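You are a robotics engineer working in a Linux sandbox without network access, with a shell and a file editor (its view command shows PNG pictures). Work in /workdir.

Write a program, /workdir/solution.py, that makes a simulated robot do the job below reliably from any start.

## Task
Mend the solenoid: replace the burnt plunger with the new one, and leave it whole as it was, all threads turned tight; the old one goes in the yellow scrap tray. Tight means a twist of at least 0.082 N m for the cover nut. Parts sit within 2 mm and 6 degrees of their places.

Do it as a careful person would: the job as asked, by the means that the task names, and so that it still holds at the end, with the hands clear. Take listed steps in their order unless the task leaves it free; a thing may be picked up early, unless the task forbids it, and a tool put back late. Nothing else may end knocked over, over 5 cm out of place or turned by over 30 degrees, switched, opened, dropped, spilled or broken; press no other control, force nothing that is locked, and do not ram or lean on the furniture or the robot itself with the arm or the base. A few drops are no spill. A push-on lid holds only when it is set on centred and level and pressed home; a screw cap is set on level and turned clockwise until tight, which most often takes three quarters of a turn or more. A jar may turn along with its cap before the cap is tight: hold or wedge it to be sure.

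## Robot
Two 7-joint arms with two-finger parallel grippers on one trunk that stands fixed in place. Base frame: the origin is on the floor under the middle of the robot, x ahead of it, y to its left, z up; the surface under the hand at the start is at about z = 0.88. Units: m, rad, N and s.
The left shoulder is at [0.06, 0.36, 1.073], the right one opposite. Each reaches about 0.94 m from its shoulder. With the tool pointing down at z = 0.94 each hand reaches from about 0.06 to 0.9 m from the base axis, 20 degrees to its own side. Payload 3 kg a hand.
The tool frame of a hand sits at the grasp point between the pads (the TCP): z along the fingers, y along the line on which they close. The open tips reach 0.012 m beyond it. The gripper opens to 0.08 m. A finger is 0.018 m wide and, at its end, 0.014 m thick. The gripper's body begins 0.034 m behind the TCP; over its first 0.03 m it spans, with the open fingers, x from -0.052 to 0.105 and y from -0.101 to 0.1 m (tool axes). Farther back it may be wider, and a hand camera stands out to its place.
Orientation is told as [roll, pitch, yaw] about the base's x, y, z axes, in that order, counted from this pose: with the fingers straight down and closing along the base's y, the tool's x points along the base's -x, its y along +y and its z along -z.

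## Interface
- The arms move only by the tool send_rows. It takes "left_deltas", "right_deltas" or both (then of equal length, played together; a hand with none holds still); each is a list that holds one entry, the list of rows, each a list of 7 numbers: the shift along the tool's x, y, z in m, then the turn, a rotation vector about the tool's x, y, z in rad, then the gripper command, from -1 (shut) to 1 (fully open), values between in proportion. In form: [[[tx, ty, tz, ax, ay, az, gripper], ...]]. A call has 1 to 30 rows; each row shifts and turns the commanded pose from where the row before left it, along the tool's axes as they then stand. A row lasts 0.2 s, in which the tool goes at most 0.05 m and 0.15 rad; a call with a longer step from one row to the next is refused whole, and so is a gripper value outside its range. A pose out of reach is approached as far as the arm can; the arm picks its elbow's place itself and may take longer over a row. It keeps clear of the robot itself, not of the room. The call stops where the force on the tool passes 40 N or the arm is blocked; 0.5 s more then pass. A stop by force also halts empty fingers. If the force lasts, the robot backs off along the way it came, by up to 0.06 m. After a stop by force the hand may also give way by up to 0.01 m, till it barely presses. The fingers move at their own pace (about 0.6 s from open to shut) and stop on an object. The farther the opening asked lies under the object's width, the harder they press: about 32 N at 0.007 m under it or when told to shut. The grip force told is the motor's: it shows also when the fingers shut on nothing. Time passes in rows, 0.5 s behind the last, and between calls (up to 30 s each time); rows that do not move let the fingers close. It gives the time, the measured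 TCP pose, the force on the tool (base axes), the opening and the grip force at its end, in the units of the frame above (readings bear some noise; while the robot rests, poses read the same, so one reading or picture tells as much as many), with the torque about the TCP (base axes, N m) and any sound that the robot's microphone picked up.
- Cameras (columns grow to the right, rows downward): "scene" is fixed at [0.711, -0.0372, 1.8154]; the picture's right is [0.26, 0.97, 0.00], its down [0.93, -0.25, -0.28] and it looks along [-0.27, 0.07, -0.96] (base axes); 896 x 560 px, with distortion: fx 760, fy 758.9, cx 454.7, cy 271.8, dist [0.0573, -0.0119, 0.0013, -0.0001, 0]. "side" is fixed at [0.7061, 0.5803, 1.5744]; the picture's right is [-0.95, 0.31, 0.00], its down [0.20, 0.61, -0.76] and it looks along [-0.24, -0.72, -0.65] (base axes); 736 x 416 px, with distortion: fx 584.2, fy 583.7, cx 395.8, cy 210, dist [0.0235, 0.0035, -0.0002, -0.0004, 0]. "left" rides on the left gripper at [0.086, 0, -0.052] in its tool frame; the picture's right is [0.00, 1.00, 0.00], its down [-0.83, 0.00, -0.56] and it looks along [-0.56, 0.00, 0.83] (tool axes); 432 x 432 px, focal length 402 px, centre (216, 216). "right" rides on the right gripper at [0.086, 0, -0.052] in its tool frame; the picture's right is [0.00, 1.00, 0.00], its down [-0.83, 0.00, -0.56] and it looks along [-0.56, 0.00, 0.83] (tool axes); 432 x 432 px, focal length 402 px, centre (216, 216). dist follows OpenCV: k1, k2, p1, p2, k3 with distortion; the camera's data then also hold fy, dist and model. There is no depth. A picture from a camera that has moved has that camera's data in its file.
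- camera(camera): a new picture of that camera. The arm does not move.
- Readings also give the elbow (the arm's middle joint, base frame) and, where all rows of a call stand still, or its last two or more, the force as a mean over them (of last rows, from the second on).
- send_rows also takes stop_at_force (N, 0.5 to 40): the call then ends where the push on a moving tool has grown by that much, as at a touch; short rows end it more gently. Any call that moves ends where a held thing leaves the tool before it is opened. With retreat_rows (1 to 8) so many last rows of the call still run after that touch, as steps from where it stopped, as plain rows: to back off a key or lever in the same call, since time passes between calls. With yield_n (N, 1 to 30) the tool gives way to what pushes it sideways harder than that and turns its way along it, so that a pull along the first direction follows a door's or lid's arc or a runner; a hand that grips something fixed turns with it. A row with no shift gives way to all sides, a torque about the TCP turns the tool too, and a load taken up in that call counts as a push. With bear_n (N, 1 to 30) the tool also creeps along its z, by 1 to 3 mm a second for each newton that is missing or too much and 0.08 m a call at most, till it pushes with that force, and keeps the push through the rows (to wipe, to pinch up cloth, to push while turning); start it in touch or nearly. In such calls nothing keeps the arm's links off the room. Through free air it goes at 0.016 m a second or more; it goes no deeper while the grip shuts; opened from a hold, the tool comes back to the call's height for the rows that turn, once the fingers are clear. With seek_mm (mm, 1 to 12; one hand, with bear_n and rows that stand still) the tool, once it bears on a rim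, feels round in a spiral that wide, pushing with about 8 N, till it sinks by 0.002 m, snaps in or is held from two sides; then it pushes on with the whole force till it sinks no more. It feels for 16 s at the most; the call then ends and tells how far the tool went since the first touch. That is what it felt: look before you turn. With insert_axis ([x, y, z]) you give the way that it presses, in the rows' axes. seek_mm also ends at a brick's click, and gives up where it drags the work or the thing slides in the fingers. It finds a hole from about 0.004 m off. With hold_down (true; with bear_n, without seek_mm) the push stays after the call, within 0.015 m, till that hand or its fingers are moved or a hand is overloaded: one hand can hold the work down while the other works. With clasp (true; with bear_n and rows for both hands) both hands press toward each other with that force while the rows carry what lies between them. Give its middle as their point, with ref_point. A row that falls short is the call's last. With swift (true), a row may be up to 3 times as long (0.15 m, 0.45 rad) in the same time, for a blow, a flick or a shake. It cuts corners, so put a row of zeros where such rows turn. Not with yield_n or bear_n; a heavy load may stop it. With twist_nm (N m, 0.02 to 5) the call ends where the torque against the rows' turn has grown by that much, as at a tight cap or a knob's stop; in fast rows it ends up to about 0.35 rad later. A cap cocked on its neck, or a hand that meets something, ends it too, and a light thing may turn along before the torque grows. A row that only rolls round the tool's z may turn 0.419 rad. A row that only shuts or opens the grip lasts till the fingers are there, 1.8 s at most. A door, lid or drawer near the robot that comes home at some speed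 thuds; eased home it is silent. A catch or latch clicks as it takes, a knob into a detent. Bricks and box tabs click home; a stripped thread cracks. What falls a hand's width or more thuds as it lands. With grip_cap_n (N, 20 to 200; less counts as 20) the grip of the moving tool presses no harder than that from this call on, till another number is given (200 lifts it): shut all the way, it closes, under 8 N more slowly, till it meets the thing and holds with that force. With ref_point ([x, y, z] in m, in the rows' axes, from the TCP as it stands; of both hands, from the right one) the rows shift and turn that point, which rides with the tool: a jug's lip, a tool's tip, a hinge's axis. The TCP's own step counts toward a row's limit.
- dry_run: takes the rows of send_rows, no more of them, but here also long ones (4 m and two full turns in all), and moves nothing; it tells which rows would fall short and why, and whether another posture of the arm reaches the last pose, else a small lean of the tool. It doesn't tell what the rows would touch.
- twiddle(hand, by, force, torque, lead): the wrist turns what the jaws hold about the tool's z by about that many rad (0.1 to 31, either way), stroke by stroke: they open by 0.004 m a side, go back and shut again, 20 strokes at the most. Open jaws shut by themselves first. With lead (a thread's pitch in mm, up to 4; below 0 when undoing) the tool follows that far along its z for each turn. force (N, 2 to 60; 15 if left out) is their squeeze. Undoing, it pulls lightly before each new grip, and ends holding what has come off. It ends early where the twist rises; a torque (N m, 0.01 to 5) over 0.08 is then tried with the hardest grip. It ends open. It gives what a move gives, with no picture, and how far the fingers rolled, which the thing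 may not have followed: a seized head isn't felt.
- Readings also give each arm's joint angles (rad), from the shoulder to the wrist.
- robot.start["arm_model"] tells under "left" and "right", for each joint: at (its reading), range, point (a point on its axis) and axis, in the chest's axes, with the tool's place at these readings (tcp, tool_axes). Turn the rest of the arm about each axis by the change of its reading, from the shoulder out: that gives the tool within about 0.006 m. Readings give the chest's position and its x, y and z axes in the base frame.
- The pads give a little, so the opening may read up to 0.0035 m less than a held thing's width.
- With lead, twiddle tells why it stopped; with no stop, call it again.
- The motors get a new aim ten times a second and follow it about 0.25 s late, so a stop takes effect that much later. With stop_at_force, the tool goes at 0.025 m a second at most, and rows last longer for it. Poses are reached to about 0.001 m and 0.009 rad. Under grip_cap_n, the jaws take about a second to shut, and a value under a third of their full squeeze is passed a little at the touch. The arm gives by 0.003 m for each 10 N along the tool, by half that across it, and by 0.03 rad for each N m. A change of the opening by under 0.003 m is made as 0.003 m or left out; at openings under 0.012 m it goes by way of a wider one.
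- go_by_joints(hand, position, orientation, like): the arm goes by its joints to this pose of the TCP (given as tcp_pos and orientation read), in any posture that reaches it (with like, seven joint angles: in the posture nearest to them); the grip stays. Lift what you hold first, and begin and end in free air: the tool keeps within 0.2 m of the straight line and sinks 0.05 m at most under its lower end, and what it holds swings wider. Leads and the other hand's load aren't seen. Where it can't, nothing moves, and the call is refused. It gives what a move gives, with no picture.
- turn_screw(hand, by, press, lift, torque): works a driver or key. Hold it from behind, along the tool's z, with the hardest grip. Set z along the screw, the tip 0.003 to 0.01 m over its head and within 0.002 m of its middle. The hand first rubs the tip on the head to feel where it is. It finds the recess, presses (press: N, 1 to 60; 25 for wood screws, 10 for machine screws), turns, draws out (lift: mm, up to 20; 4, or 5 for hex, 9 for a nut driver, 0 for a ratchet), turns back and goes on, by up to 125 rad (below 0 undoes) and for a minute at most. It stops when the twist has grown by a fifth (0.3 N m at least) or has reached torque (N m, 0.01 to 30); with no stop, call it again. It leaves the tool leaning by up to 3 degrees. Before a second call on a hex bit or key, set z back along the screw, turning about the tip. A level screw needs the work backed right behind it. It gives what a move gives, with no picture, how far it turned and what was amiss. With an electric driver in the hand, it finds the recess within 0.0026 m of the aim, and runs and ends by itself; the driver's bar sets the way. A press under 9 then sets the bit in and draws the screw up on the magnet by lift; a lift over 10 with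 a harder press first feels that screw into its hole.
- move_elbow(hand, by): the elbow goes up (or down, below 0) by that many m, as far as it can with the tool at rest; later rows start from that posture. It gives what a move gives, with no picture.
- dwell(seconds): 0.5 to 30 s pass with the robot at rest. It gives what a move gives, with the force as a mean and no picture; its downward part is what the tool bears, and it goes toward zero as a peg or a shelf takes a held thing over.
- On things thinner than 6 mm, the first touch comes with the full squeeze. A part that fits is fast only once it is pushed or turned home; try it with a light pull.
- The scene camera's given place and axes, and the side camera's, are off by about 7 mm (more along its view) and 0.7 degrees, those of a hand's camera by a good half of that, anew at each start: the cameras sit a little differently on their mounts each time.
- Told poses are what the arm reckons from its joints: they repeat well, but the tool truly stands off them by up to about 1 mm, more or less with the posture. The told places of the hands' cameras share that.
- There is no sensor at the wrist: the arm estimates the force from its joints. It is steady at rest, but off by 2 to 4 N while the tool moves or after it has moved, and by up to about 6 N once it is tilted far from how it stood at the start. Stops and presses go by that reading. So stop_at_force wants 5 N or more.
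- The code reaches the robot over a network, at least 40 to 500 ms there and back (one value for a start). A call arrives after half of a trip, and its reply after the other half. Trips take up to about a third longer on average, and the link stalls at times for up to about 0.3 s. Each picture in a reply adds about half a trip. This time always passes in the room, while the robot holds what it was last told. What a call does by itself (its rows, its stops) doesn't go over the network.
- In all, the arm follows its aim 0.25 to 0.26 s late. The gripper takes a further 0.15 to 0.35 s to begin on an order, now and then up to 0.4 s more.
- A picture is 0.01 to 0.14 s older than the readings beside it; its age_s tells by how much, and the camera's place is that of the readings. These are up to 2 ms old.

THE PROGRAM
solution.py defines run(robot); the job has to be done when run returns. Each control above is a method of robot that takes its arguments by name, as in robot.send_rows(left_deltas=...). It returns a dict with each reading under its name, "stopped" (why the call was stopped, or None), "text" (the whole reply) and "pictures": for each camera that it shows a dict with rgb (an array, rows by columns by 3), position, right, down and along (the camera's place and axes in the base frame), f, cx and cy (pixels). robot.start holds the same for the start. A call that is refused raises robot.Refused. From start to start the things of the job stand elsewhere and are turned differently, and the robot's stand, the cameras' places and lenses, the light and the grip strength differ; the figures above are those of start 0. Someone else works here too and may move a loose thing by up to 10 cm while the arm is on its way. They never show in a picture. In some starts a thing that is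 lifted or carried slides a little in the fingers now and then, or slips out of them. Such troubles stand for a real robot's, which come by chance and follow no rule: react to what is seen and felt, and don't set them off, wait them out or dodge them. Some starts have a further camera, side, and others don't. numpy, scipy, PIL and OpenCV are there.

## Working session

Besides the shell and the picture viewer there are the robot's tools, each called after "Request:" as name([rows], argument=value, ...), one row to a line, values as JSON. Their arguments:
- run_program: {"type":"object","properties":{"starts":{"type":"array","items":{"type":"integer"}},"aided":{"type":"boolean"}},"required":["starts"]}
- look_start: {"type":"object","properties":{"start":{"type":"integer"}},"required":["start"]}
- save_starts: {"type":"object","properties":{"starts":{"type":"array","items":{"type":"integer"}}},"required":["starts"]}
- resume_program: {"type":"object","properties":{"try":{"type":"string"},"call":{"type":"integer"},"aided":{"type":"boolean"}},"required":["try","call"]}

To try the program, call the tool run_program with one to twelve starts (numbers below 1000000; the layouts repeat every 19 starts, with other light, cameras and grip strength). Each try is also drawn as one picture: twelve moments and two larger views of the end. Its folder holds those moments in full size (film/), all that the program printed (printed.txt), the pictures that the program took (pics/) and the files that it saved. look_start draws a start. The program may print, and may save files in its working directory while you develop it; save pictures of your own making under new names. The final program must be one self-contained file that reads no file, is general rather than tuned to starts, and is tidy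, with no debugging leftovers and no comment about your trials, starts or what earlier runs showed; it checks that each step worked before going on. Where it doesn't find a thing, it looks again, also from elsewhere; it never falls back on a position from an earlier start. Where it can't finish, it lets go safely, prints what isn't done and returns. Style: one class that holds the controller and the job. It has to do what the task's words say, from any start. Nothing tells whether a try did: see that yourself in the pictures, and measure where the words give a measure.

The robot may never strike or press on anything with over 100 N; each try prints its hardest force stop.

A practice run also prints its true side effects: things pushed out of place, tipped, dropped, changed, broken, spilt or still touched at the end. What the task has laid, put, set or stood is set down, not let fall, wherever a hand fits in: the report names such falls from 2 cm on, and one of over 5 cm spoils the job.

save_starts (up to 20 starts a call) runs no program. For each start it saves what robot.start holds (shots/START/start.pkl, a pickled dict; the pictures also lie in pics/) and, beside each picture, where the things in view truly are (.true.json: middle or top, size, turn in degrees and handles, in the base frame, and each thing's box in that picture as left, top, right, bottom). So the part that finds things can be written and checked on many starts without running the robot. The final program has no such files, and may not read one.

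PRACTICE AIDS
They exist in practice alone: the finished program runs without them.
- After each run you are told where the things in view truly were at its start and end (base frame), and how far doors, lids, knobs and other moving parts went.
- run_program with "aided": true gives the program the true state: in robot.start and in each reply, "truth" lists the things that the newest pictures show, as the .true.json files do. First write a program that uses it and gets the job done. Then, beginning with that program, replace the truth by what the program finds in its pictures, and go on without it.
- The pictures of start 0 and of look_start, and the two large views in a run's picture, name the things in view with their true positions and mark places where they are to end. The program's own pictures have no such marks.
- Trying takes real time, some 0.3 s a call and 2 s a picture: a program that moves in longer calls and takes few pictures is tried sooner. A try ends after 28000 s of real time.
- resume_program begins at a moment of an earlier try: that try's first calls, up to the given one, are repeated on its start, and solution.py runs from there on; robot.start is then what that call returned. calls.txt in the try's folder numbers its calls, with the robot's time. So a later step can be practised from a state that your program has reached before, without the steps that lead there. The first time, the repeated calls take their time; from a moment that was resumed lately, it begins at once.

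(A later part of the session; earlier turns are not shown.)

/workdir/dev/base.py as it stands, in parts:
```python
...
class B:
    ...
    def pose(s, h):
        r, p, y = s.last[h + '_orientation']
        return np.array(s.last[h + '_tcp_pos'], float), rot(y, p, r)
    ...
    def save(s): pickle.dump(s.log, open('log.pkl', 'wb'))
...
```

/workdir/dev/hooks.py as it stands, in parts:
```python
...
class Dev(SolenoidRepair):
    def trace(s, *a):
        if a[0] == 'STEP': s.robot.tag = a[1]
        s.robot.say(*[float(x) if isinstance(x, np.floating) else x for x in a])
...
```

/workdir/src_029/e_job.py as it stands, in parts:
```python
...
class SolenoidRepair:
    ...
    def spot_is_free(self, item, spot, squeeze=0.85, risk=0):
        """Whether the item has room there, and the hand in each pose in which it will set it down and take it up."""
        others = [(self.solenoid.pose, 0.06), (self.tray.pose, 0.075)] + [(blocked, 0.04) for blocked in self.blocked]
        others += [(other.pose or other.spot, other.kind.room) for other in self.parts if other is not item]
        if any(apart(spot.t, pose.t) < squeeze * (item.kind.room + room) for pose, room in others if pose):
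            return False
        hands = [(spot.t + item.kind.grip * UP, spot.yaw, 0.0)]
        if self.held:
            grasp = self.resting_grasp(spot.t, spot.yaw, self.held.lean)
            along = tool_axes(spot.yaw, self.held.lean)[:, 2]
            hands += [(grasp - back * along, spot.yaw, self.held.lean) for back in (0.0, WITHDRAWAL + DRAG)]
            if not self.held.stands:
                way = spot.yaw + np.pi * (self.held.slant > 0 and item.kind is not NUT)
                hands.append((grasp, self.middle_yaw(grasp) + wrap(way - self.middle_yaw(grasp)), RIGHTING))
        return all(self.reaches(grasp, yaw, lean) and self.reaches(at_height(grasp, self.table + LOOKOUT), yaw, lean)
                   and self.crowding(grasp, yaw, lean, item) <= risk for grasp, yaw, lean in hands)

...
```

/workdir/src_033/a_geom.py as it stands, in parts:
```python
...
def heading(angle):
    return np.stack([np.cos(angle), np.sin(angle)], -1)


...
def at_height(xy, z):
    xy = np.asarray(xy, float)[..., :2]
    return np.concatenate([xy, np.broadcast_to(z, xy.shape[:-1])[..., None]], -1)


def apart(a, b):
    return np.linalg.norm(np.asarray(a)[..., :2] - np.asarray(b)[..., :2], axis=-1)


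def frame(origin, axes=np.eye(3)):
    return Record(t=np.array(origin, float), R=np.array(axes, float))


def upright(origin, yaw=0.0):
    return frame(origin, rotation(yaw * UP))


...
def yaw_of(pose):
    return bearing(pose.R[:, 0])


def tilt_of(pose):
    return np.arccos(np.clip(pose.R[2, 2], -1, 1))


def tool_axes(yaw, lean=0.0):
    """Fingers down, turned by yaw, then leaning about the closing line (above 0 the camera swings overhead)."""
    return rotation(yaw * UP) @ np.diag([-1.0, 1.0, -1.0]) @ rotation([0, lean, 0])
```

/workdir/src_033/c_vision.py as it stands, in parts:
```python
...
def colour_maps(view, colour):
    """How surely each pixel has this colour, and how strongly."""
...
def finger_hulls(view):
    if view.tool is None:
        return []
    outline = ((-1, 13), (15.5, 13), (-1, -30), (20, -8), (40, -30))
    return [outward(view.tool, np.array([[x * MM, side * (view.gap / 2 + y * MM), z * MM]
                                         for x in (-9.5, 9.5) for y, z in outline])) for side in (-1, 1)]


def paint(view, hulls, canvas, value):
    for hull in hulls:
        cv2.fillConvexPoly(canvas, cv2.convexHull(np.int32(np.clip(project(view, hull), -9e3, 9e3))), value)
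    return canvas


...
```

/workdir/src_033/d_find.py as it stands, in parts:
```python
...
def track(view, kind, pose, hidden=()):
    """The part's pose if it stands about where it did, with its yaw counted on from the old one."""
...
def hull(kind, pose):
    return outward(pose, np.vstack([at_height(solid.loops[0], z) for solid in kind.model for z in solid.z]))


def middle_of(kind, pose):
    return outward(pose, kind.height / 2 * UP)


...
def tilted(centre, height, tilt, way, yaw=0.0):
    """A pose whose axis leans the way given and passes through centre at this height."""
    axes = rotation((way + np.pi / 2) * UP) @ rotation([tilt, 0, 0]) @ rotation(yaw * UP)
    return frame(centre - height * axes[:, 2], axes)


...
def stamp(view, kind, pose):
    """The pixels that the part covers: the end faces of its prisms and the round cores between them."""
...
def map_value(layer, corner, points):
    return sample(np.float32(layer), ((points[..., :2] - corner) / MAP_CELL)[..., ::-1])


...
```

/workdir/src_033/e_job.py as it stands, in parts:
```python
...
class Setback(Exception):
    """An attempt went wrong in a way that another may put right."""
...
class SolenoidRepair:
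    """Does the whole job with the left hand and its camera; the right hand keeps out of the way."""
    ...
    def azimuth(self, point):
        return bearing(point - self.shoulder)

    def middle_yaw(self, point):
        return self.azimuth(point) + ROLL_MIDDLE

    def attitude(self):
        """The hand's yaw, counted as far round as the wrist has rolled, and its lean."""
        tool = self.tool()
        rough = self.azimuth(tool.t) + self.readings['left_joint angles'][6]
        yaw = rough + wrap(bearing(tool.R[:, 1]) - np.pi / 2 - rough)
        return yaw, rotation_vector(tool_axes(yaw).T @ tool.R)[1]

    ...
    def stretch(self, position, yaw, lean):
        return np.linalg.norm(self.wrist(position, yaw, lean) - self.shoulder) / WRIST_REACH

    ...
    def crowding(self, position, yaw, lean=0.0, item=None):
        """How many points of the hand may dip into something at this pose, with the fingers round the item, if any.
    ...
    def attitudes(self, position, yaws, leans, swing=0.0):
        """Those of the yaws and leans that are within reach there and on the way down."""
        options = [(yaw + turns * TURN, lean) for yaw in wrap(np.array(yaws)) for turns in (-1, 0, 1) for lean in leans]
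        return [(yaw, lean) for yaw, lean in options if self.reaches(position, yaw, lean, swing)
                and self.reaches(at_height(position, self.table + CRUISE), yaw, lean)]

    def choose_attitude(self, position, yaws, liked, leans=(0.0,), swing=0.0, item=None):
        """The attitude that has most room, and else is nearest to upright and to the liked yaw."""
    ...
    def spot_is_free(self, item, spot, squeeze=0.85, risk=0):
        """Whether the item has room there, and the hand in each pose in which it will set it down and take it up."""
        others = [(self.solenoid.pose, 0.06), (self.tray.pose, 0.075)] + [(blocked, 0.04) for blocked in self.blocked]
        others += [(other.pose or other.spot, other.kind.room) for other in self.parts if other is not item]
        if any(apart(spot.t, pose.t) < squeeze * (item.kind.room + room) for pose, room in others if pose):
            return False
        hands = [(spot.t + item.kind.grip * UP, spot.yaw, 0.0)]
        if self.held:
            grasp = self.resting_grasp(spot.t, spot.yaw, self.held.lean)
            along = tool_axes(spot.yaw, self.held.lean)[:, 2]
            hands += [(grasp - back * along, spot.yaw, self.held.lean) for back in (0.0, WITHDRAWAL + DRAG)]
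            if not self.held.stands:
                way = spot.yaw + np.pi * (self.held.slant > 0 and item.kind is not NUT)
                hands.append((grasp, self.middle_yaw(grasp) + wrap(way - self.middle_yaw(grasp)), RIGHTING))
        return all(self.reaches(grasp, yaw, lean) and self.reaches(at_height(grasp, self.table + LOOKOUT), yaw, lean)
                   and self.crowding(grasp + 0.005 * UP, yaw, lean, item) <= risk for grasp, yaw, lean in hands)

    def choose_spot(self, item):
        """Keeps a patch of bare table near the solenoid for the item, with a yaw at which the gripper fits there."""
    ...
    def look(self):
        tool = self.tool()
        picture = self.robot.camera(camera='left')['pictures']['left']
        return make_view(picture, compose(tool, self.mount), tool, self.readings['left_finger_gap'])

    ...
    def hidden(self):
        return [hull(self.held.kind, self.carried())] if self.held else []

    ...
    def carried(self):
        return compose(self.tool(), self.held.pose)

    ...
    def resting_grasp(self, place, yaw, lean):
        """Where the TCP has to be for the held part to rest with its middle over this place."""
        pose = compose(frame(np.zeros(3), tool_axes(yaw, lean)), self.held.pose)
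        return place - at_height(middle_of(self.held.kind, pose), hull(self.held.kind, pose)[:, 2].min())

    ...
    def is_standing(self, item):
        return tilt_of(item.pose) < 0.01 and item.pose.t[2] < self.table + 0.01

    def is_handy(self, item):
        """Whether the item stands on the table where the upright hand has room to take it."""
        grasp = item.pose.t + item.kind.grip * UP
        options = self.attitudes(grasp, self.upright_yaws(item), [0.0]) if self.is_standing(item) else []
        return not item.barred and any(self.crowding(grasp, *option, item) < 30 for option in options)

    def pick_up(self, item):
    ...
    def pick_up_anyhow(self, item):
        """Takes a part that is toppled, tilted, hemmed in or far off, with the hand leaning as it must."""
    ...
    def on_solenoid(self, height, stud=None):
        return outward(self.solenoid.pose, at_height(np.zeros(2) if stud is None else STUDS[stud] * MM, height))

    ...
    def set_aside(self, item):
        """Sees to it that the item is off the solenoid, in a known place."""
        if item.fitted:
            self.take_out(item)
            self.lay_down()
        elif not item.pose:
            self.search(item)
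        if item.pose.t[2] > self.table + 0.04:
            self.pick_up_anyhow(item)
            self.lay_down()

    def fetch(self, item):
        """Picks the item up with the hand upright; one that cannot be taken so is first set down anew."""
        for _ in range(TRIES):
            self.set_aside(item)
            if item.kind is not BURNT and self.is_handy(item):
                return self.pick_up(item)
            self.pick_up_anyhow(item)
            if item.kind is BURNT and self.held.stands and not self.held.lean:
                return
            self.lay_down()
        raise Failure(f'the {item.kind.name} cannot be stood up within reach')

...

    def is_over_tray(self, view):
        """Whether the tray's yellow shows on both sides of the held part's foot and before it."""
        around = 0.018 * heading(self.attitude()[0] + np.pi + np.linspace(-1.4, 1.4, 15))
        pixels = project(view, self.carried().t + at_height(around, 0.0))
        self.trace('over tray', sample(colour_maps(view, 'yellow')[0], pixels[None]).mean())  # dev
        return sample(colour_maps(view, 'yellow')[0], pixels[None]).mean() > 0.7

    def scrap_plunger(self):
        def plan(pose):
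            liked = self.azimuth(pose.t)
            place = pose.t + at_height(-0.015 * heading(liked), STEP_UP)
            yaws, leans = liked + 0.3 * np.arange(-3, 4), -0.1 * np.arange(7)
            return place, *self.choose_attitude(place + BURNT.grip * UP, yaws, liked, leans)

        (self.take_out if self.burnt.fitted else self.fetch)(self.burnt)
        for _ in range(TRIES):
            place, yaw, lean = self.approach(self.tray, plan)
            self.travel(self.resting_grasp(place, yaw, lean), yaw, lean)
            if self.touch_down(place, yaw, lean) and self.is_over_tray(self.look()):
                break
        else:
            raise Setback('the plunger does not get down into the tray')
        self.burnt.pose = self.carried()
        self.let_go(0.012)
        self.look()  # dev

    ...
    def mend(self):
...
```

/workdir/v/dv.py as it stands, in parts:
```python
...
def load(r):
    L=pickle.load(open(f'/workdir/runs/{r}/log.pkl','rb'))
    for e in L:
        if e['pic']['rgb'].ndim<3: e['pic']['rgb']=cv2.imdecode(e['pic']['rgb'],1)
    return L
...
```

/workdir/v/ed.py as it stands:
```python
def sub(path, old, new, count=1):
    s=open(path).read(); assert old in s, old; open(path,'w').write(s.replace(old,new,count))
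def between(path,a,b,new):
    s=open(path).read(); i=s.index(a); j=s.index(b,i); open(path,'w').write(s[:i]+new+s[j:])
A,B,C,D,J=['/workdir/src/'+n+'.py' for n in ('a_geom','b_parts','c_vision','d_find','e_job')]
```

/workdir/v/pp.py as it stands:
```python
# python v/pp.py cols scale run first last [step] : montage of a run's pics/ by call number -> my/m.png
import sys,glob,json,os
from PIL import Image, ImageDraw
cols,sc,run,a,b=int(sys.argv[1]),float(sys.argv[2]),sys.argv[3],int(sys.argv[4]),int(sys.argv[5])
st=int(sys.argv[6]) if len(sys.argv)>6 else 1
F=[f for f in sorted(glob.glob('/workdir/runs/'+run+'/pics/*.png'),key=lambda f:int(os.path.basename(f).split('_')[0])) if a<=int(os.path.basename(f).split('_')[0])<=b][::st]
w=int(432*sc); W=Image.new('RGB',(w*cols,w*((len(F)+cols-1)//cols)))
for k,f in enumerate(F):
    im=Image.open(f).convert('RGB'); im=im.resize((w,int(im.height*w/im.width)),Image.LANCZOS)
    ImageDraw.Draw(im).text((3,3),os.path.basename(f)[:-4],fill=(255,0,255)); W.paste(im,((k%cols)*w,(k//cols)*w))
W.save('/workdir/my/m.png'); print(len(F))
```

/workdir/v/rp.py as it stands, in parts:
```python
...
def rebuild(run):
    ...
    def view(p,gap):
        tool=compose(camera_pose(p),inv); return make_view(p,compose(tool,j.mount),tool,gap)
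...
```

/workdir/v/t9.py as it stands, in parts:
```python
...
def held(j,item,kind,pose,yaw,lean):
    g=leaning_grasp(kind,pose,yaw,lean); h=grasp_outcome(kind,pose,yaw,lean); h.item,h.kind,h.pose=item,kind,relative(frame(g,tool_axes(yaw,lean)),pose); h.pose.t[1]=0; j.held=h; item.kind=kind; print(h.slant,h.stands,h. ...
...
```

Request:
resume_program(try="033_start208", call=425, aided=true)

```text
start 208: the program ran to its end; ended at 1083 s after 9 calls; force stops 0; side effects: none; picture: runs/034_start208/film.png
truly, at the start (base frame, m): solenoid body middle [0.73, 0.254, 0.927], turned -100.0 degrees; new plunger middle [0.627, 0.253, 0.911], turned -144.0 degrees; cover seal middle [0.731, 0.254, 0.954], turned -100.0 degrees; solenoid cover middle [0.732, 0.254, 0.966], turned -100.0 degrees; cover nut middle [0.762, 0.249, 0.965], turned -100.0 degrees; cover nut middle [0.711, 0.292, 0.965], turned -100.0 degrees; cover nut middle [0.7, 0.226, 0.965], turned -100.0 degrees; yellow scrap tray top [0.767, -0.001, 0.884], turned -92.0 degrees; wooden plunger block middle [0.627, 0.097, 0.891], turned -116.0 degrees; yellow scrap tray middle [0.767, -0.001, 0.894], turned -92.0 degrees
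truly, at the end (base frame, m): solenoid body middle [0.736, 0.253, 0.927], turned -108.0 degrees; new plunger middle [0.731, 0.255, 0.931], turned -100.0 degrees; cover seal middle [0.738, 0.253, 0.954], turned -108.0 degrees; solenoid cover middle [0.739, 0.253, 0.966], turned -108.0 degrees; cover nut middle [0.606, 0.446, 0.885], turned 40.0 degrees; cover nut middle [0.723, 0.293, 0.965], turned 0.0 degrees; cover nut middle [0.703, 0.229, 0.965], turned 16.0 degrees; burnt plunger middle [0.755, 0.004, 0.915], turned 171.0 degrees; yellow scrap tray top [0.767, -0.001, 0.884], turned -92.0 degrees; wooden plunger block middle [0.627, 0.097, 0.891], turned -116.0 degrees; rusty rotor middle [0.913, 0.17, 0.929], turned -90.0 degrees; bright rotor middle [0.913, 0.29, 0.929], turned -90.0 degrees; upper right drawer middle [0.691, 0.202, 0.736], slid to 0.0 (shut 0.0, open 0.32); yellow scrap tray middle [0.767, -0.001, 0.894], turned -92.0 degrees; pulley-up alternator middle [0.915, 0.43, 0.956], turned -70.0 degrees; ribbed pulley middle [0.915, 0.43, 1.017], turned -70.0 degrees
truly, parts that move: upper right drawer slides from 0 (shut) to 320 (open) mm: 0 at the start, 0 to 0 on the way, 0 at the end; vice jaw slides from 0 (shut) to 90 (open) mm: 30 at the start, 30 to 30 on the way, 30 at the end; upper middle drawer slides from 0 (shut) to 320 (open) mm: 0 at the start, 0 to 0 on the way, 0 at the end; lower right drawer slides from 0 (shut) to 320 (open) mm: 0 at the start, 0 to 0 on the way, 0 at the end; vice handle turns from 0 (shut) to 6480 (open) degrees: 2160 at the start, 2160 to 2160 on the way, 2160 at the end
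 [0.4, 1.0, 1.7] | None
   ["left joints allow a turn about the tool's z of: [5.585, -0.698]"]
   [('solenoid body', [0.733, 0.256, 0.927], -102.0), ('cover nut', [0.606, 0.446, 0.885], 40.0), ('cover nut', [0.716, 0.294, 0.965], 6.0), ('cover nut', [0.702, 0.228, 0.965], 38.0)]
  T 1057.8 [0.    0.005 1.002] 0.0195 0.0 [-0.02, -0.27, -0.04] [-1.3, 0.1, 1.6] | the twist at the wrist rose to the torque asked for
   ['fingers rolled: 0.035', 'strokes: 2', 'stopped: the twist at the wrist rose to the torque asked for']
   [('solenoid body', [0.733, 0.256, 0.927], -102.0), ('cover nut', [0.606, 0.446, 0.885], 40.0), ('cover nut', [0.716, 0.294, 0.965], 6.0), ('cover nut', [0.702, 0.228, 0.965], 28.0)]
  T 1059.0 [0.    0.005 1.002] 0.0113 40.4 [-0.01, -0.28, -0.06] [-1.3, 0.0, 1.8] | None
   ["left joints allow a turn about the tool's z of: [5.411, -1.047]"]
   [('solenoid body', [0.733, 0.256, 0.927], -102.0), ('cover nut', [0.606, 0.446, 0.885], 40.0), ('cover nut', [0.716, 0.294, 0.965], 6.0), ('cover nut', [0.702, 0.228, 0.965], 28.0)]
  T 1070.2 [0.    0.005 0.853] 0.0197 0.1 [-0.2, -0.22, 0.07] [-0.4, 1.5, 0.9] | None
   ['fingers rolled: 0.105', 'strokes: 2']
   [('solenoid body', [0.734, 0.255, 0.927], -104.0), ('cover nut', [0.606, 0.446, 0.885], 40.0), ('cover nut', [0.719, 0.294, 0.965], 4.0), ('cover nut', [0.703, 0.229, 0.965], 23.0)]
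[('solenoid body', [0.734, 0.255, 0.927], -104.0), ('cover nut', [0.606, 0.446, 0.885], 40.0), ('cover nut', [0.719, 0.294, 0.965], 4.0), ('cover nut', [0.703, 0.229, 0.965], 23.0)]
  T 1071.4 [0.    0.007 0.857] 0.0114 39.6 [-0.12, -0.14, 0.18] [-0.3, 1.4, 0.9] | None
   ["left joints allow a turn about the tool's z of: [5.236, -1.047]"]
   [('solenoid body', [0.735, 0.255, 0.927], -104.0), ('cover nut', [0.606, 0.446, 0.885], 40.0), ('cover nut', [0.719, 0.293, 0.965], 4.0), ('cover nut', [0.703, 0.229, 0.965], 23.0)]
  T 1082.9 [0.    0.005 0.798] 0.0195 0.0 [-0.11, -0.24, 0.08] [-0.7, 1.0, 1.5] | the twist at the wrist rose to the torque asked for
   ['fingers rolled: 0.017', 'strokes: 2', 'stopped: the twist at the wrist rose to the torque asked for']
   [('solenoid body', [0.736, 0.253, 0.927], -108.0), ('cover nut', [0.606, 0.446, 0.885], 40.0), ('cover nut', [0.723, 0.293, 0.965], 0.0), ('cover nut', [0.703, 0.229, 0.965], 16.0)]
[('solenoid body', [0.736, 0.253, 0.927], -108.0), ('cover nut', [0.606, 0.446, 0.885], 40.0), ('cover nut', [0.723, 0.293, 0.965], 0.0), ('cover nut', [0.703, 0.229, 0.965], 16.0)]
```

```bash
cd /workdir && cat > solution.py <<'EOF'
import numpy as np
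def row(opening): return [0,0,0,0,0,0,float(np.clip(opening/0.04-1,-1,1))]
def run(robot):
    def show(o):
        print('T', o['time'], np.round(o['left_orientation'],3)[2], o['left_finger_gap'], o['left_grip_force'], o['left_ft_torque'], [l[:40] for l in o['text'].split('\n') if l.startswith(('fingers','stopped','sound'))], [(t['name'][:3], t['centre'][2], t['yaw']) for t in o.get('truth') or [] if t['name'] in ('cover nut','solenoid body') and t['centre'][2]>0.9])
    print(); show(robot.start)
    for k,(by,tq) in enumerate(((np.pi/3,0.12),(0.3,0.19),(0.1,0.21),(0.3,0.12))):
        if k: show(robot.send_rows(left_deltas=[[row(0)]]))
        show(robot.twiddle(hand='left',by=by,force=30,torque=tq,lead=1.0))
EOF
```

```text
(no output)
```

Request:
resume_program(try="033_start208", call=363, aided=true)

```text
start 208: the program ran to its end; ended at 882 s after 7 calls; force stops 0; side effects: none; picture: runs/035_start208/film.png
truly, at the start (base frame, m): solenoid body middle [0.73, 0.254, 0.927], turned -100.0 degrees; new plunger middle [0.627, 0.253, 0.911], turned -144.0 degrees; cover seal middle [0.731, 0.254, 0.954], turned -100.0 degrees; solenoid cover middle [0.732, 0.254, 0.966], turned -100.0 degrees; cover nut middle [0.762, 0.249, 0.965], turned -100.0 degrees; cover nut middle [0.711, 0.292, 0.965], turned -100.0 degrees; cover nut middle [0.7, 0.226, 0.965], turned -100.0 degrees; yellow scrap tray top [0.767, -0.001, 0.884], turned -92.0 degrees; wooden plunger block middle [0.627, 0.097, 0.891], turned -116.0 degrees; yellow scrap tray middle [0.767, -0.001, 0.894], turned -92.0 degrees
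truly, at the end (base frame, m): solenoid body middle [0.731, 0.257, 0.927], turned -105.0 degrees; new plunger middle [0.726, 0.258, 0.931], turned -97.0 degrees; cover seal middle [0.733, 0.257, 0.954], turned -105.0 degrees; solenoid cover middle [0.734, 0.257, 0.966], turned -105.0 degrees; cover nut middle [0.606, 0.446, 0.885], turned 40.0 degrees; cover nut middle [0.716, 0.296, 0.965], turned 1.0 degrees; cover nut middle [0.774, 0.47, 0.885], turned -49.0 degrees; burnt plunger middle [0.755, 0.004, 0.915], turned 171.0 degrees; yellow scrap tray top [0.767, -0.001, 0.884], turned -92.0 degrees; bright rotor middle [0.913, 0.29, 0.929], turned -90.0 degrees; wooden plunger block middle [0.627, 0.097, 0.891], turned -116.0 degrees; pulley-up alternator middle [0.915, 0.43, 0.956], turned -70.0 degrees; ribbed pulley middle [0.915, 0.43, 1.017], turned -70.0 degrees; rusty rotor middle [0.913, 0.17, 0.929], turned -90.0 degrees; shaft nut middle [0.915, 0.43, 1.026], turned -70.0 degrees; upper right drawer middle [0.691, 0.202, 0.736], slid to 0.0 (shut 0.0, open 0.32)
truly, parts that move: upper right drawer slides from 0 (shut) to 320 (open) mm: 0 at the start, 0 to 0 on the way, 0 at the end; vice jaw slides from 0 (shut) to 90 (open) mm: 30 at the start, 30 to 30 on the way, 30 at the end; upper middle drawer slides from 0 (shut) to 320 (open) mm: 0 at the start, 0 to 0 on the way, 0 at the end; lower right drawer slides from 0 (shut) to 320 (open) mm: 0 at the start, 0 to 0 on the way, 0 at the end; vice handle turns from 0 (shut) to 6480 (open) degrees: 2160 at the start, 2160 to 2160 on the way, 2160 at the end

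T 838.3 -0.696 0.0113 40.3 [-0.3, -0.15, 0.04] [] [('sol', 0.927, -100.0), ('cov', 0.965, 50.0)]
T 850.7 -1.251 0.0195 0.0 [-0.16, -0.22, -0.01] ['fingers rolled: 0.384', 'stopped: the twist at the wrist rose to '] [('sol', 0.927, -100.0), ('cov', 0.965, 18.0)]
T 851.9 -1.251 0.0113 39.6 [-0.1, -0.15, -0.02] [] [('sol', 0.927, -100.0), ('cov', 0.965, 18.0)]
T 863.4 -1.422 0.0196 0.0 [-0.14, -0.18, 0.06] ['fingers rolled: 0.035', 'stopped: the twist at the wrist rose to '] [('sol', 0.927, -100.0), ('cov', 0.965, 9.0)]
T 864.6 -1.422 0.0113 40.4 [-0.12, -0.19, 0.05] [] [('sol', 0.927, -100.0), ('cov', 0.965, 9.0)]
T 869.2 -1.518 0.0194 0.0 [-0.14, -0.14, 0.04] ['fingers rolled: 0.105'] [('sol', 0.927, -103.0), ('cov', 0.965, 5.0)]
T 870.2 -1.516 0.0114 40.0 [-0.17, -0.13, 0.12] [] [('sol', 0.927, -103.0), ('cov', 0.965, 5.0)]
T 881.7 -1.551 0.0195 0.0 [-0.02, -0.12, -0.03] ['fingers rolled: 0.035', 'stopped: the twist at the wrist rose to '] [('sol', 0.927, -105.0), ('cov', 0.965, 1.0)]
```

```bash
cd /workdir && cat > v/r205.py <<'EOF'
exec(open('/workdir/v/rp.py').read())
SolenoidRepair.trace=lambda s,*a: None
T={200:(.699,-.152,-102),201:(.548,-.202,-80),202:(.592,-.069,-103),203:(.643,-.204,-76),204:(.595,-.108,-111),205:(.544,-.21,-93),206:(.379,-.189,-152),207:(.408,-.054,-148),208:(.767,-.001,-92),209:(.529,-.106,-147),210:(.655,-.192,-117),211:(.552,-.156,-80)}
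ims=[]
for s,(x,y,yaw) in T.items():
    r=f'033_start{s}'; j=rebuild(r)
    C=[p for p in j.P if apart(np.array(p['position']),np.array([x,y]))<0.16 and p['position'][2]<1.03]
    p=C[0]; v=j.view(p,0.011); pose=upright([x,y,j.table],np.radians(yaw))
    def test(pose):
        yellow,exp=colour_maps(v,'yellow')[0],stamp(v,TRAY,pose)
        return round(float(yellow[exp].sum()/(yellow.sum()+1)),2),round(float(yellow[exp].mean()),2) if exp.any() else 0
    f=track(v,TRAY,pose)
    print(s,len(C),p['n'],test(pose),'track',f and (round(f.quality,2),round(1e3*apart(f.t,pose.t),1)),'shift30',[test(upright(pose.t+at_height(.03*heading(a),0.),yaw_of(pose))) for a in np.arange(4)*np.pi/2+j.azimuth(pose.t)])
    im=p['rgb'].copy(); cs,_=cv2.findContours(np.uint8(stamp(v,TRAY,pose)),0,1); cv2.drawContours(im,cs,-1,(255,0,255),1); ims.append(cv2.resize(im,None,fx=.55,fy=.55,interpolation=cv2.INTER_AREA))
Image.fromarray(np.vstack([np.hstack(ims[:6]),np.hstack(ims[6:])])).save('/workdir/my/m.png')
EOF
python v/r205.py
```

```text
200 1 281 (0.95, 0.63) track (np.float64(0.76), np.float64(2.9)) shift30 [(0.61, 0.61), (0.66, 0.51), (0.87, 0.37), (0.59, 0.45)]
201 1 282 (0.99, 0.68) track (np.float64(0.69), np.float64(0.2)) shift30 [(0.6, 0.53), (0.58, 0.46), (0.75, 0.4), (0.71, 0.47)]
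202 1 289 (0.99, 0.74) track (np.float64(0.61), np.float64(0.6)) shift30 [(0.52, 0.53), (0.8, 0.57), (0.81, 0.44), (0.5, 0.47)]
203 1 286 (0.98, 0.73) track (np.float64(0.55), np.float64(2.2)) shift30 [(0.49, 0.53), (0.62, 0.49), (0.85, 0.44), (0.59, 0.46)]
204 8 290 (0.93, 0.62) track (np.float64(0.6), np.float64(3.9)) shift30 [(0.6, 0.64), (0.78, 0.55), (0.92, 0.34), (0.49, 0.4)]
205 1 285 (0.99, 0.74) track (np.float64(0.85), np.float64(0.9)) shift30 [(0.56, 0.56), (0.78, 0.55), (0.68, 0.43), (0.44, 0.43)]
206 2 298 (0.99, 0.69) track (np.float64(0.66), np.float64(1.2)) shift30 [(0.57, 0.51), (0.9, 0.58), (0.79, 0.46), (0.59, 0.51)]
207 13 140 (0.0, 0) track None shift30 [(0.0, 0), (0.0, 0), (0.0, 0), (0.0, 0)]
208 1 275 (0.99, 0.65) track (np.float64(0.5), np.float64(0.5)) shift30 [(0.53, 0.48), (0.77, 0.55), (0.81, 0.4), (0.55, 0.41)]
209 3 283 (0.97, 0.64) track (np.float64(0.88), np.float64(1.8)) shift30 [(0.59, 0.52), (0.68, 0.51), (0.82, 0.41), (0.59, 0.46)]
210 34 281 (0.85, 0.55) track (np.float64(0.73), np.float64(2.6)) shift30 [(0.44, 0.48), (0.69, 0.55), (0.92, 0.34), (0.48, 0.37)]
211 1 292 (0.99, 0.65) track (np.float64(0.63), np.float64(1.0)) shift30 [(0.52, 0.45), (0.59, 0.43), (0.79, 0.39), (0.66, 0.44)]
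```

View /workdir/my/m.png

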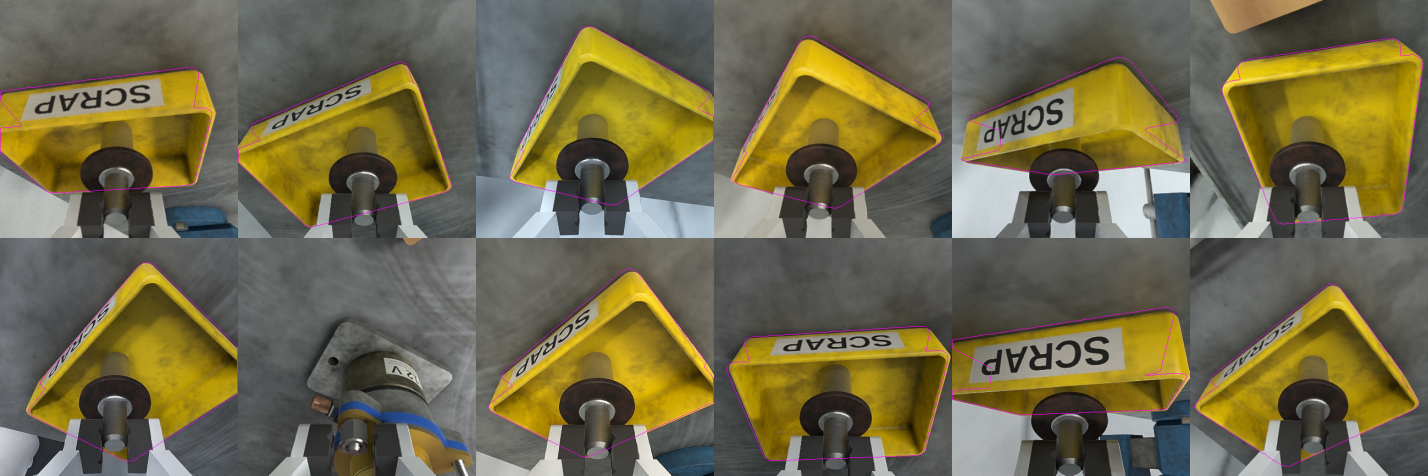

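```bash
cd /workdir && grep -n "# dev" src/e_job.py | cut -c1-170 | head -40; python - <<'EOF'
exec(open('v/ed.py').read())
sub(J,'''        hands = [(spot.t + item.kind.grip * UP, spot.yaw, 0.0)]
        if self.held:
            grasp = self.resting_grasp(spot.t, spot.yaw, self.held.lean)
''','''        hands = [(spot.t + item.kind.grip * UP, spot.yaw, 0.0)]
        if self.held:
            grasp = self.resting_grasp(spot.t + 0.005 * UP, spot.yaw, self.held.lean)
''')
sub(J,'''self.crowding(grasp + 0.005 * UP, yaw, lean, item) <= risk''','''self.crowding(grasp, yaw, lean, item) <= risk''')
sub(J,'''        """Whether the item stands on the table where the upright hand has room to take it."""
''','''        """Whether the item stands on its spot, or elsewhere on the table with room for the upright hand to take it."""
''')
sub(J,'''        return not item.barred and any(self.crowding(grasp, *option, item) < 30 for option in options)
''','''        on_spot = item.spot and apart(item.pose.t, item.spot.t) < 0.012
        return not item.barred and any(on_spot or self.crowding(grasp, *option, item) < 30 for option in options)
''')
sub(J,'''        """Picks the item up with the hand upright; one that cannot be taken so is first set down anew."""
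''','''        """Picks the item up with the hand upright, after setting it down anew if need be; scrap only has to stand."""
''')
sub(J,'''            self.pick_up_anyhow(item)
            if item.kind is BURNT and self.held.stands and not self.held.lean:
                return
''','''            is_fit_for_tray = item.kind is BURNT and self.is_standing(item)
            self.pick_up_anyhow(item)
            if is_fit_for_tray:
                return
''')
between(J,'''    def is_over_tray(self, view):''','''        (self.take_out if self.burnt.fitted''','''    def tray_is_in_place(self, view):
        """Whether the tray's outline and the yellow in the view cover much the same."""
        yellow = colour_maps(view, 'yellow')[0]
        outline = paint(view, [hull(TRAY, self.tray.pose)], np.zeros_like(yellow), 1)
        paint(view, self.hidden() + finger_hulls(view), outline, 0)
        return (yellow * outline).sum() > 0.5 * np.maximum(yellow, outline).sum()

    def scrap_plunger(self):
        def plan(pose):
            """The plunger stays as upright as the arm's reach allows."""
            liked = self.azimuth(pose.t)
            place = pose.t + at_height(-0.015 * heading(liked), STEP_UP)
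            for lean in np.arange(self.held.lean, -0.75, -0.1):
                grasp = self.resting_grasp(place, liked, lean)
                if self.attitudes(grasp, [liked], [lean]):
                    break
            return place, *self.choose_attitude(grasp, liked + 0.3 * np.arange(-3, 4), liked, [lean])

''')
sub(J,'self.is_over_tray(self.look())','self.tray_is_in_place(self.look())')
EOF
grep -n "def tray_is_in_place" -A 40 src/e_job.py
```

```text
196:        self.trace('SHORT', off.t * 1e3, rotation_vector(off.R)) if np.linalg.norm(off.t) > 0.005 or np.linalg.norm(rotation_vector(off.R)) > 0.03 else None  # dev
319:            self.trace('see nut', quality, fit and (fit.t - item.pose.t) * 1e3)  # dev
324:            self.trace('see', item.kind.name, fit and fit.quality, fit and (fit.t - item.pose.t) * 1e3)  # dev
350:            self.trace('changes', str(np.array(places)[..., :2]).replace('\n', ''))  # dev
383:        self.trace('examine', place, middle_of(kind, fit) * 1e3, tilt_of(fit), fit.quality, sureness > 1)  # dev
403:        self.trace('SEARCH', item.kind.name)  # dev
464:            self.trace('calib', [fit and round(fit.quality, 2) for fit in fits])  # dev
470:        self.trace('table', self.table, 'mount', self.mount.t * 1e3)  # dev
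502:                self.trace('SETBACK', setback)  # dev
591:        self.trace('held', kind.name, 'by far view', self.held.pose.t * 1e3, 'close', self.held.mark.t * 1e3, self.held.mark.quality, self.readings['left_finger_gap']
620:        self.trace('ANYHOW', kind.name, yaw - self.azimuth(grasp), lean, 'crowding', self.crowding(grasp, yaw, lean, item), 'cost', cost((yaw, lean)), vars(grasp_outc
646:        self.trace('hold', slide * 1e3, np.degrees(turn), seen.quality, self.readings['left_finger_gap'])  # dev
669:        self.trace('set down', self.held.kind.name, (self.carried().t - item.spot.t) * 1e3, held.stands, held.lean)  # dev
725:            self.trace('take out', item.kind.name, short * 1e3)  # dev
741:        self.trace('studs', (fit.t - self.solenoid.pose.t) @ view.tool.R * 1e3, np.degrees(yaw_of(relative(self.solenoid.pose, fit))), len(fit.matches[0]))  # dev
761:            off = (self.carried().t - seat.t) @ self.tool().R * 1e3  # dev
763:            self.trace('PECK', kind.name, number, off[:2], 'z', round((self.carried().t[2] - seat.t[2]) * 1e3, 1))  # dev
807:        self.trace('home', item.kind.name, (fit.t - home.t) * 1e3, fit.quality)  # dev
839:        self.trace('pull', (self.tool().t[2] - before) * 1e3, self.readings['left_finger_gap'])  # dev
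872:        self.trace('twist', torque, round(np.degrees(self.attitude()[0] - self.work_yaw()), 1), self.readings['text'].split('chest axes')[1].split('\n')[1:])  # dev
882:        self.trace('gap', gap)  # dev
896:                self.look()  # dev
908:        self.trace('over tray', sample(colour_maps(view, 'yellow')[0], pixels[None]).mean())  # dev
928:        self.look()  # dev
942:                self.trace('STEP', steps[0][0])  # dev
948:            self.trace('FAIL', reason)  # dev
906:    def tray_is_in_place(self, view):
907-        """Whether the tray's outline and the yellow in the view cover much the same."""
908-        yellow = colour_maps(view, 'yellow')[0]
909-        outline = paint(view, [hull(TRAY, self.tray.pose)], np.zeros_like(yellow), 1)
910-        paint(view, self.hidden() + finger_hulls(view), outline, 0)
911-        return (yellow * outline).sum() > 0.5 * np.maximum(yellow, outline).sum()
912-
913-    def scrap_plunger(self):
914-        def plan(pose):
915-            """The plunger stays as upright as the arm's reach allows."""
916-            liked = self.azimuth(pose.t)
917-            place = pose.t + at_height(-0.015 * heading(liked), STEP_UP)
918-            for lean in np.arange(self.held.lean, -0.75, -0.1):
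919-                grasp = self.resting_grasp(place, liked, lean)
920-                if self.attitudes(grasp, [liked], [lean]):
921-                    break
922-            return place, *self.choose_attitude(grasp, liked + 0.3 * np.arange(-3, 4), liked, [lean])
923-
924-        (self.take_out if self.burnt.fitted else self.fetch)(self.burnt)
925-        for _ in range(TRIES):
926-            place, yaw, lean = self.approach(self.tray, plan)
927-            self.travel(self.resting_grasp(place, yaw, lean), yaw, lean)
928-            if self.touch_down(place, yaw, lean) and self.tray_is_in_place(self.look()):
929-                break
930-        else:
931-            raise Setback('the plunger does not get down into the tray')
932-        self.burnt.pose = self.carried()
933-        self.let_go(0.012)
934-        self.look()  # dev
935-
936-    def steps(self):
937-        return ([('find the parts', self.prepare)]
938-                + [(f'take off cover nut {nut.stud + 1}', self.set_aside, nut) for nut in self.nuts]
939-                + [(f'take off the {item.kind.name}', self.set_aside, item) for item in (self.cover, self.shield)]
940-                + [('put the burnt plunger in the scrap tray', self.scrap_plunger)]
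941-                + [(f'fit the {item.kind.name}', self.put_in, item) for item in (self.new, self.shield, self.cover)]
942-                + [(f'screw on cover nut {nut.stud + 1}', self.screw_on, nut) for nut in self.nuts])
943-
944-    def mend(self):
945-        steps = self.steps()
946-        try:
```

```bash
cd /workdir && python - <<'EOF'
exec(open('v/ed.py').read())
sub(J,'''        return (yellow * outline).sum() > 0.5''','''        self.trace('over tray', (yellow * outline).sum() / np.maximum(yellow, outline).sum(), self.attitude()[1])  # dev
        return (yellow * outline).sum() > 0.5''')
EOF
cat > v/cache.py <<'EOF'
exec(open('/workdir/v/rp.py').read())
SolenoidRepair.trace=lambda s,*a: None
SolenoidRepair.choose_spot=lambda s,i: None
os.makedirs('/workdir/my/cache',exist_ok=True)
for r in sys.argv[1:]:
    r=r.split('/')[-1]
    try: j=rebuild(r)
    except Exception as e: print(r,'skip',repr(e)[:80]); continue
    pickle.dump(dict(corner=j.map.corner,room=np.float16(j.map.room),heights=np.float16(j.map.heights),table=j.table,mount=j.mount,sol=j.solenoid.pose,tray=j.tray.pose,new=j.new.pose),open(f'/workdir/my/cache/{r}.pkl','wb'))
EOF
(OMP_NUM_THREADS=1 python v/cache.py runs/033_* runs/027_start1[0-2]* > my/c1.txt 2>&1 &) ; OMP_NUM_THREADS=1 timeout 560 python v/cache.py runs/029_* runs/026_*; cat my/c1.txt; ls my/cache | wc -l
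```

```text
40
```

```bash
cd /workdir && cat > v/mock.py <<'EOF'
# planner-only mock: ideal motion, true poses, random drops.  python v/mock.py p_drop seeds part/parts
exec(open('/workdir/v/rp.py').read())
import collections,io,contextlib
class Mock(SolenoidRepair):
    def __init__(s,S,rng,p):
        super().__init__(Record(start=start,Refused=KeyError)); s.rng,s.p,s.ev=rng,p,[]
        marks=np.arange(len(S['room']))*MAP_CELL; s.table=S['table']; s.mount=S['mount']
        s.map=Record(cells=at_height(np.dstack(np.meshgrid(marks,marks,indexing='ij'))+S['corner'],s.table),corner=S['corner'],room=np.float32(S['room']),heights=np.float32(S['heights']))
        s.solenoid.pose,s.tray.pose,s.new.pose=S['sol'],S['tray'],S['new']
        s.state=np.r_[.5,.3,1.2,0,0]; s.world={id(s.new):S['new']}; s.drops=0; s.readings=dict(s.readings,left_grip_force=0)
    def trace(s,*a):
        if a[0] in('ANYHOW','SETBACK','FAIL'): s.ev.append(a[:6])
    def prepare(s):
        for item in (s.cover,s.shield,*s.nuts): s.choose_spot(item)
    def tool(s,hand='left'):
        if not hasattr(s,'state'): return super().tool()
        return frame(s.state[:3],tool_axes(*s.state[3:]))
    def attitude(s): return tuple(s.state[3:])
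    def move(s,position,yaw,lean=0.0,step=0.04,**o):
        old=s.state; s.state=np.r_[position,yaw,lean]
        if s.stretch(np.array(position),yaw,lean)>1.02 or abs(yaw-s.middle_yaw(position))>2.8: s.ev.append(('UNREACH',round(s.stretch(np.array(position),yaw,lean),3),round(yaw-s.middle_yaw(position),2),s.held and s.held.kind.name))
        if s.held and apart(old[:3],position)>0.03 and s.drops<2 and s.rng.random()<s.p: s.drop(old[:3]+s.rng.random()*(position-old[:3]))
        return True
    def drop(s,at):
        item=s.held.item; k=item.usual; s.drops+=1
        for n in range(400):
            c=at_height(at[:2]+s.rng.normal(0,.015+n*3e-4,2),s.table)
            others=[(s.solenoid.pose.t,.05)]+[(i.pose.t,i.kind.radius) for i in s.parts if i.pose]
            if map_value(s.map.room,s.map.corner,c[None,None])[0,0]>k.radius and all(apart(c,t)>r+k.radius for t,r in others): break
        tilt=s.rng.choice({'cover nut':[0,np.pi/2],'cover':[0,0,np.pi],'arc shield':[0,0,2.15]}.get(k.name,[0,1.32,1.32]))
        pose=tilted(c,k.height/2,tilt,s.rng.uniform(0,TURN),s.rng.uniform(0,TURN)); pose.t[2]+=s.table-hull(k,pose)[:,2].min()
        s.world[id(item)]=pose if tilt else upright(c,s.rng.uniform(0,TURN)); s.ev.append(('DROP',k.name,np.round(c[:2],3),tilt,round(float(apart(c,s.solenoid.pose.t)),3)))
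        s.held=None; item.lost_at=c; raise Setback('slip')
    def rise(s,h,step=.02,**o): s.state=s.state+[0,0,h,0,0]; return True
    def send(s,rows,**o): return True
    def close_on(s,item): s.opening=0
    def look(s): return None
    def see(s,item,view):
        if not item.kind.portable: return True
        w=s.world[id(item)]
        if item.kind is BURNT or tilt_of(w)>.01 or apart(w.t,item.pose.t)>.008: return False
        item.pose=w; return True
    def search(s,item):
        w=item.pose=s.world[id(item)]; item.lost_at=None
        item.kind=ON_ITS_BACK.get(item.kind.name,item.usual) if tilt_of(w)>1.9 else item.usual
    def held_part(s,view): p=frame(s.held.pose.t,s.held.pose.R); p.quality=1; return p
    def check_hold(s,view): pass
    def seat(s,view,stud): return upright(s.on_solenoid(0.,stud),yaw_of(s.solenoid.pose))
    def let_go(s,play):
        h=s.held; c=s.carried(); m=at_height(middle_of(h.kind,c),s.table)
        if h.kind.upturned: s.world[id(h.item)]=upright(m,s.rng.uniform(0,TURN))
        elif h.stands: s.world[id(h.item)]=upright(m+at_height(s.rng.normal(0,.002,2),0.),yaw_of(c))
        else: c.t[2]+=s.table-hull(h.kind,c)[:,2].min(); s.world[id(h.item)]=c
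        if h.item is s.burnt and apart(m,s.tray.pose.t)<.03: s.ev.append(('TRAY',round(s.state[4],2),round(tilt_of(c),2)))
        s.held=None
    def is_home(s,i): return True
    def tray_is_in_place(s,v): return True
    def strokes(s,nut,count,way): nut.raised-=way*count
    def is_loose(s,nut,way): return way<0
    def twist(s,*a): return True
if __name__=='__main__':
    p,seeds=float(sys.argv[1]),int(sys.argv[2]); part,parts=map(int,sys.argv[3].split('/')); tally=collections.Counter()
    for f in sorted(glob.glob('/workdir/my/cache/*.pkl'))[part::parts]:
        S=pickle.load(open(f,'rb'))
        for seed in range(seeds):
            j=Mock(S,np.random.default_rng([seed,int(f[-7:-4])]),p); t=time.time()
            with contextlib.redirect_stdout(io.StringIO()): j.mend()
            fail=[e for e in j.ev if e[0]=='FAIL']; n=sum(e[0]=='ANYHOW' for e in j.ev); un=[e for e in j.ev if e[0]=='UNREACH']
            tally['runs']+=1; tally['drops']+=j.drops; tally['fail']+=bool(fail)
            if p==0: print(f[-16:-4],round(time.time()-t,1),n,[e[1:] for e in j.ev if e[0]=='TRAY'],fail,un[:2],flush=True)
            elif fail or n>2*j.drops+2 or un: print(f[-16:-4],seed,round(time.time()-t,1),'anyhow',n,[e[1:] for e in j.ev if e[0]=='DROP'],fail,un[:1],flush=True)
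    print(tally)
EOF
sleep 100; ls my/cache | wc -l; (OMP_NUM_THREADS=1 python v/mock.py 0 1 0/2 > my/m0.txt 2>&1 &); OMP_NUM_THREADS=1 timeout 450 python v/mock.py 0 1 1/2 | sed 's/np.float64//g'; sleep 10; sed 's/np.float64//g' my/m0.txt
```

```text
40
026_start107 0.6 0 [((0.0), (0.0))] [] []
026_start109 0.8 0 [((0.0), (0.0))] [] []
026_start111 7.5 0 [((0.0), (0.0))] [] []
026_start113 0.5 0 [((-0.1), (0.1))] [] []
026_start115 0.7 0 [((-0.2), (0.2))] [] []
026_start117 4.4 0 [((0.0), (0.0))] [] []
027_start119 1.2 0 [((0.0), (0.0))] [] []
027_start121 1.2 0 [((-0.1), (0.1))] [] []
029_start151 0.4 0 [((-0.1), (0.1))] [] []
029_start153 0.5 0 [((-0.2), (0.2))] [] []
029_start155 2.8 0 [((0.0), (0.0))] [] []
029_start157 1.1 0 [((0.0), (0.0))] [] []
029_start160 1.4 1 [((0.0), (0.0))] [] []
029_start162 0.5 0 [((-0.2), (0.2))] [] []
033_start201 1.5 1 [((0.0), (0.0))] [] []
033_start203 0.7 1 [((-0.2), (0.2))] [] []
033_start205 2.3 0 [((0.0), (0.0))] [] []
033_start207 0.7 0 [((0.0), (0.0))] [] []
033_start209 0.8 0 [((0.0), (0.0))] [] []
033_start211 0.7 0 [((0.0), (0.0))] [] []
Counter({'runs': 20, 'drops': 0, 'fail': 0})
026_start106 1.6 1 [((0.0), (0.0))] [] []
026_start108 1.2 1 [((-0.3), (0.3))] [] []
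026_start110 2.2 0 [((0.0), (0.0))] [] []
026_start112 0.6 0 [((0.0), (0.0))] [] []
026_start114 0.7 0 [((0.0), (0.0))] [] []
026_start116 0.8 0 [((0.0), (0.0))] [] []
027_start118 9.4 0 [((0.0), (0.0))] [] []
027_start120 2.1 0 [((0.0), (0.0))] [] []
029_start150 0.6 0 [((0.0), (0.0))] [] []
029_start152 0.6 0 [((0.0), (0.0))] [] []
029_start154 0.8 0 [((0.0), (0.0))] [] []
029_start156 6.9 0 [((0.0), (0.0))] [] []
029_start158 2.1 0 [((0.0), (0.0))] [] []
029_start161 0.6 0 [((0.0), (0.0))] [] []
033_start200 0.6 0 [((-0.2), (0.2))] [] []
033_start202 1.5 1 [((0.0), (0.0))] [] []
033_start204 0.8 0 [((0.0), (0.0))] [] []
033_start206 5.5 0 [((0.0), (0.0))] [] []
033_start208 0.9 0 [((-0.1), (0.1))] [] []
033_start210 0.7 0 [((-0.2), (0.2))] [] []
Counter({'runs': 20, 'drops': 0, 'fail': 0})
```

```bash
cd /workdir; (OMP_NUM_THREADS=1 timeout 540 python v/mock.py 0.05 6 0/2 > my/m0.txt 2>&1 &); OMP_NUM_THREADS=1 timeout 540 python v/mock.py 0.05 6 1/2 > my/m1.txt 2>&1; sleep 20; cat my/m0.txt my/m1.txt | sed 's/np.float64//g; s/array//g' | cut -c1-330
```

```text
Counter({'runs': 120, 'drops': 78, 'fail': 0})
```

```bash
cd /workdir && sleep 120; cat my/m0.txt; (OMP_NUM_THREADS=1 timeout 1500 python v/mock.py 0.25 10 0/2 > my/m2.txt 2>&1 &); (OMP_NUM_THREADS=1 timeout 1500 python v/mock.py 0.12 10 1/2 > my/m3.txt 2>&1 &); sleep 450; cat my/m2.txt my/m3.txt | sed 's/np.float64//g; s/array//g' | cut -c1-330
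```

```text
Counter({'runs': 120, 'drops': 76, 'fail': 0})
026_start108 5 1.8 anyhow 3 [('cover nut', ([0.613, 0.164]), (1.5707963267948966), 0.067), ('cover nut', ([0.645, 0.254]), (1.5707963267948966), 0.118)] [] [('UNREACH', (0.509), (-2.81), 'new plunger')]
026_start108 7 1.3 anyhow 3 [('cover nut', ([0.604, 0.119]), (1.5707963267948966), 0.074), ('cover nut', ([0.666, 0.065]), (0.0), 0.076)] [] [('UNREACH', (0.511), (-2.83), 'new plunger')]
```

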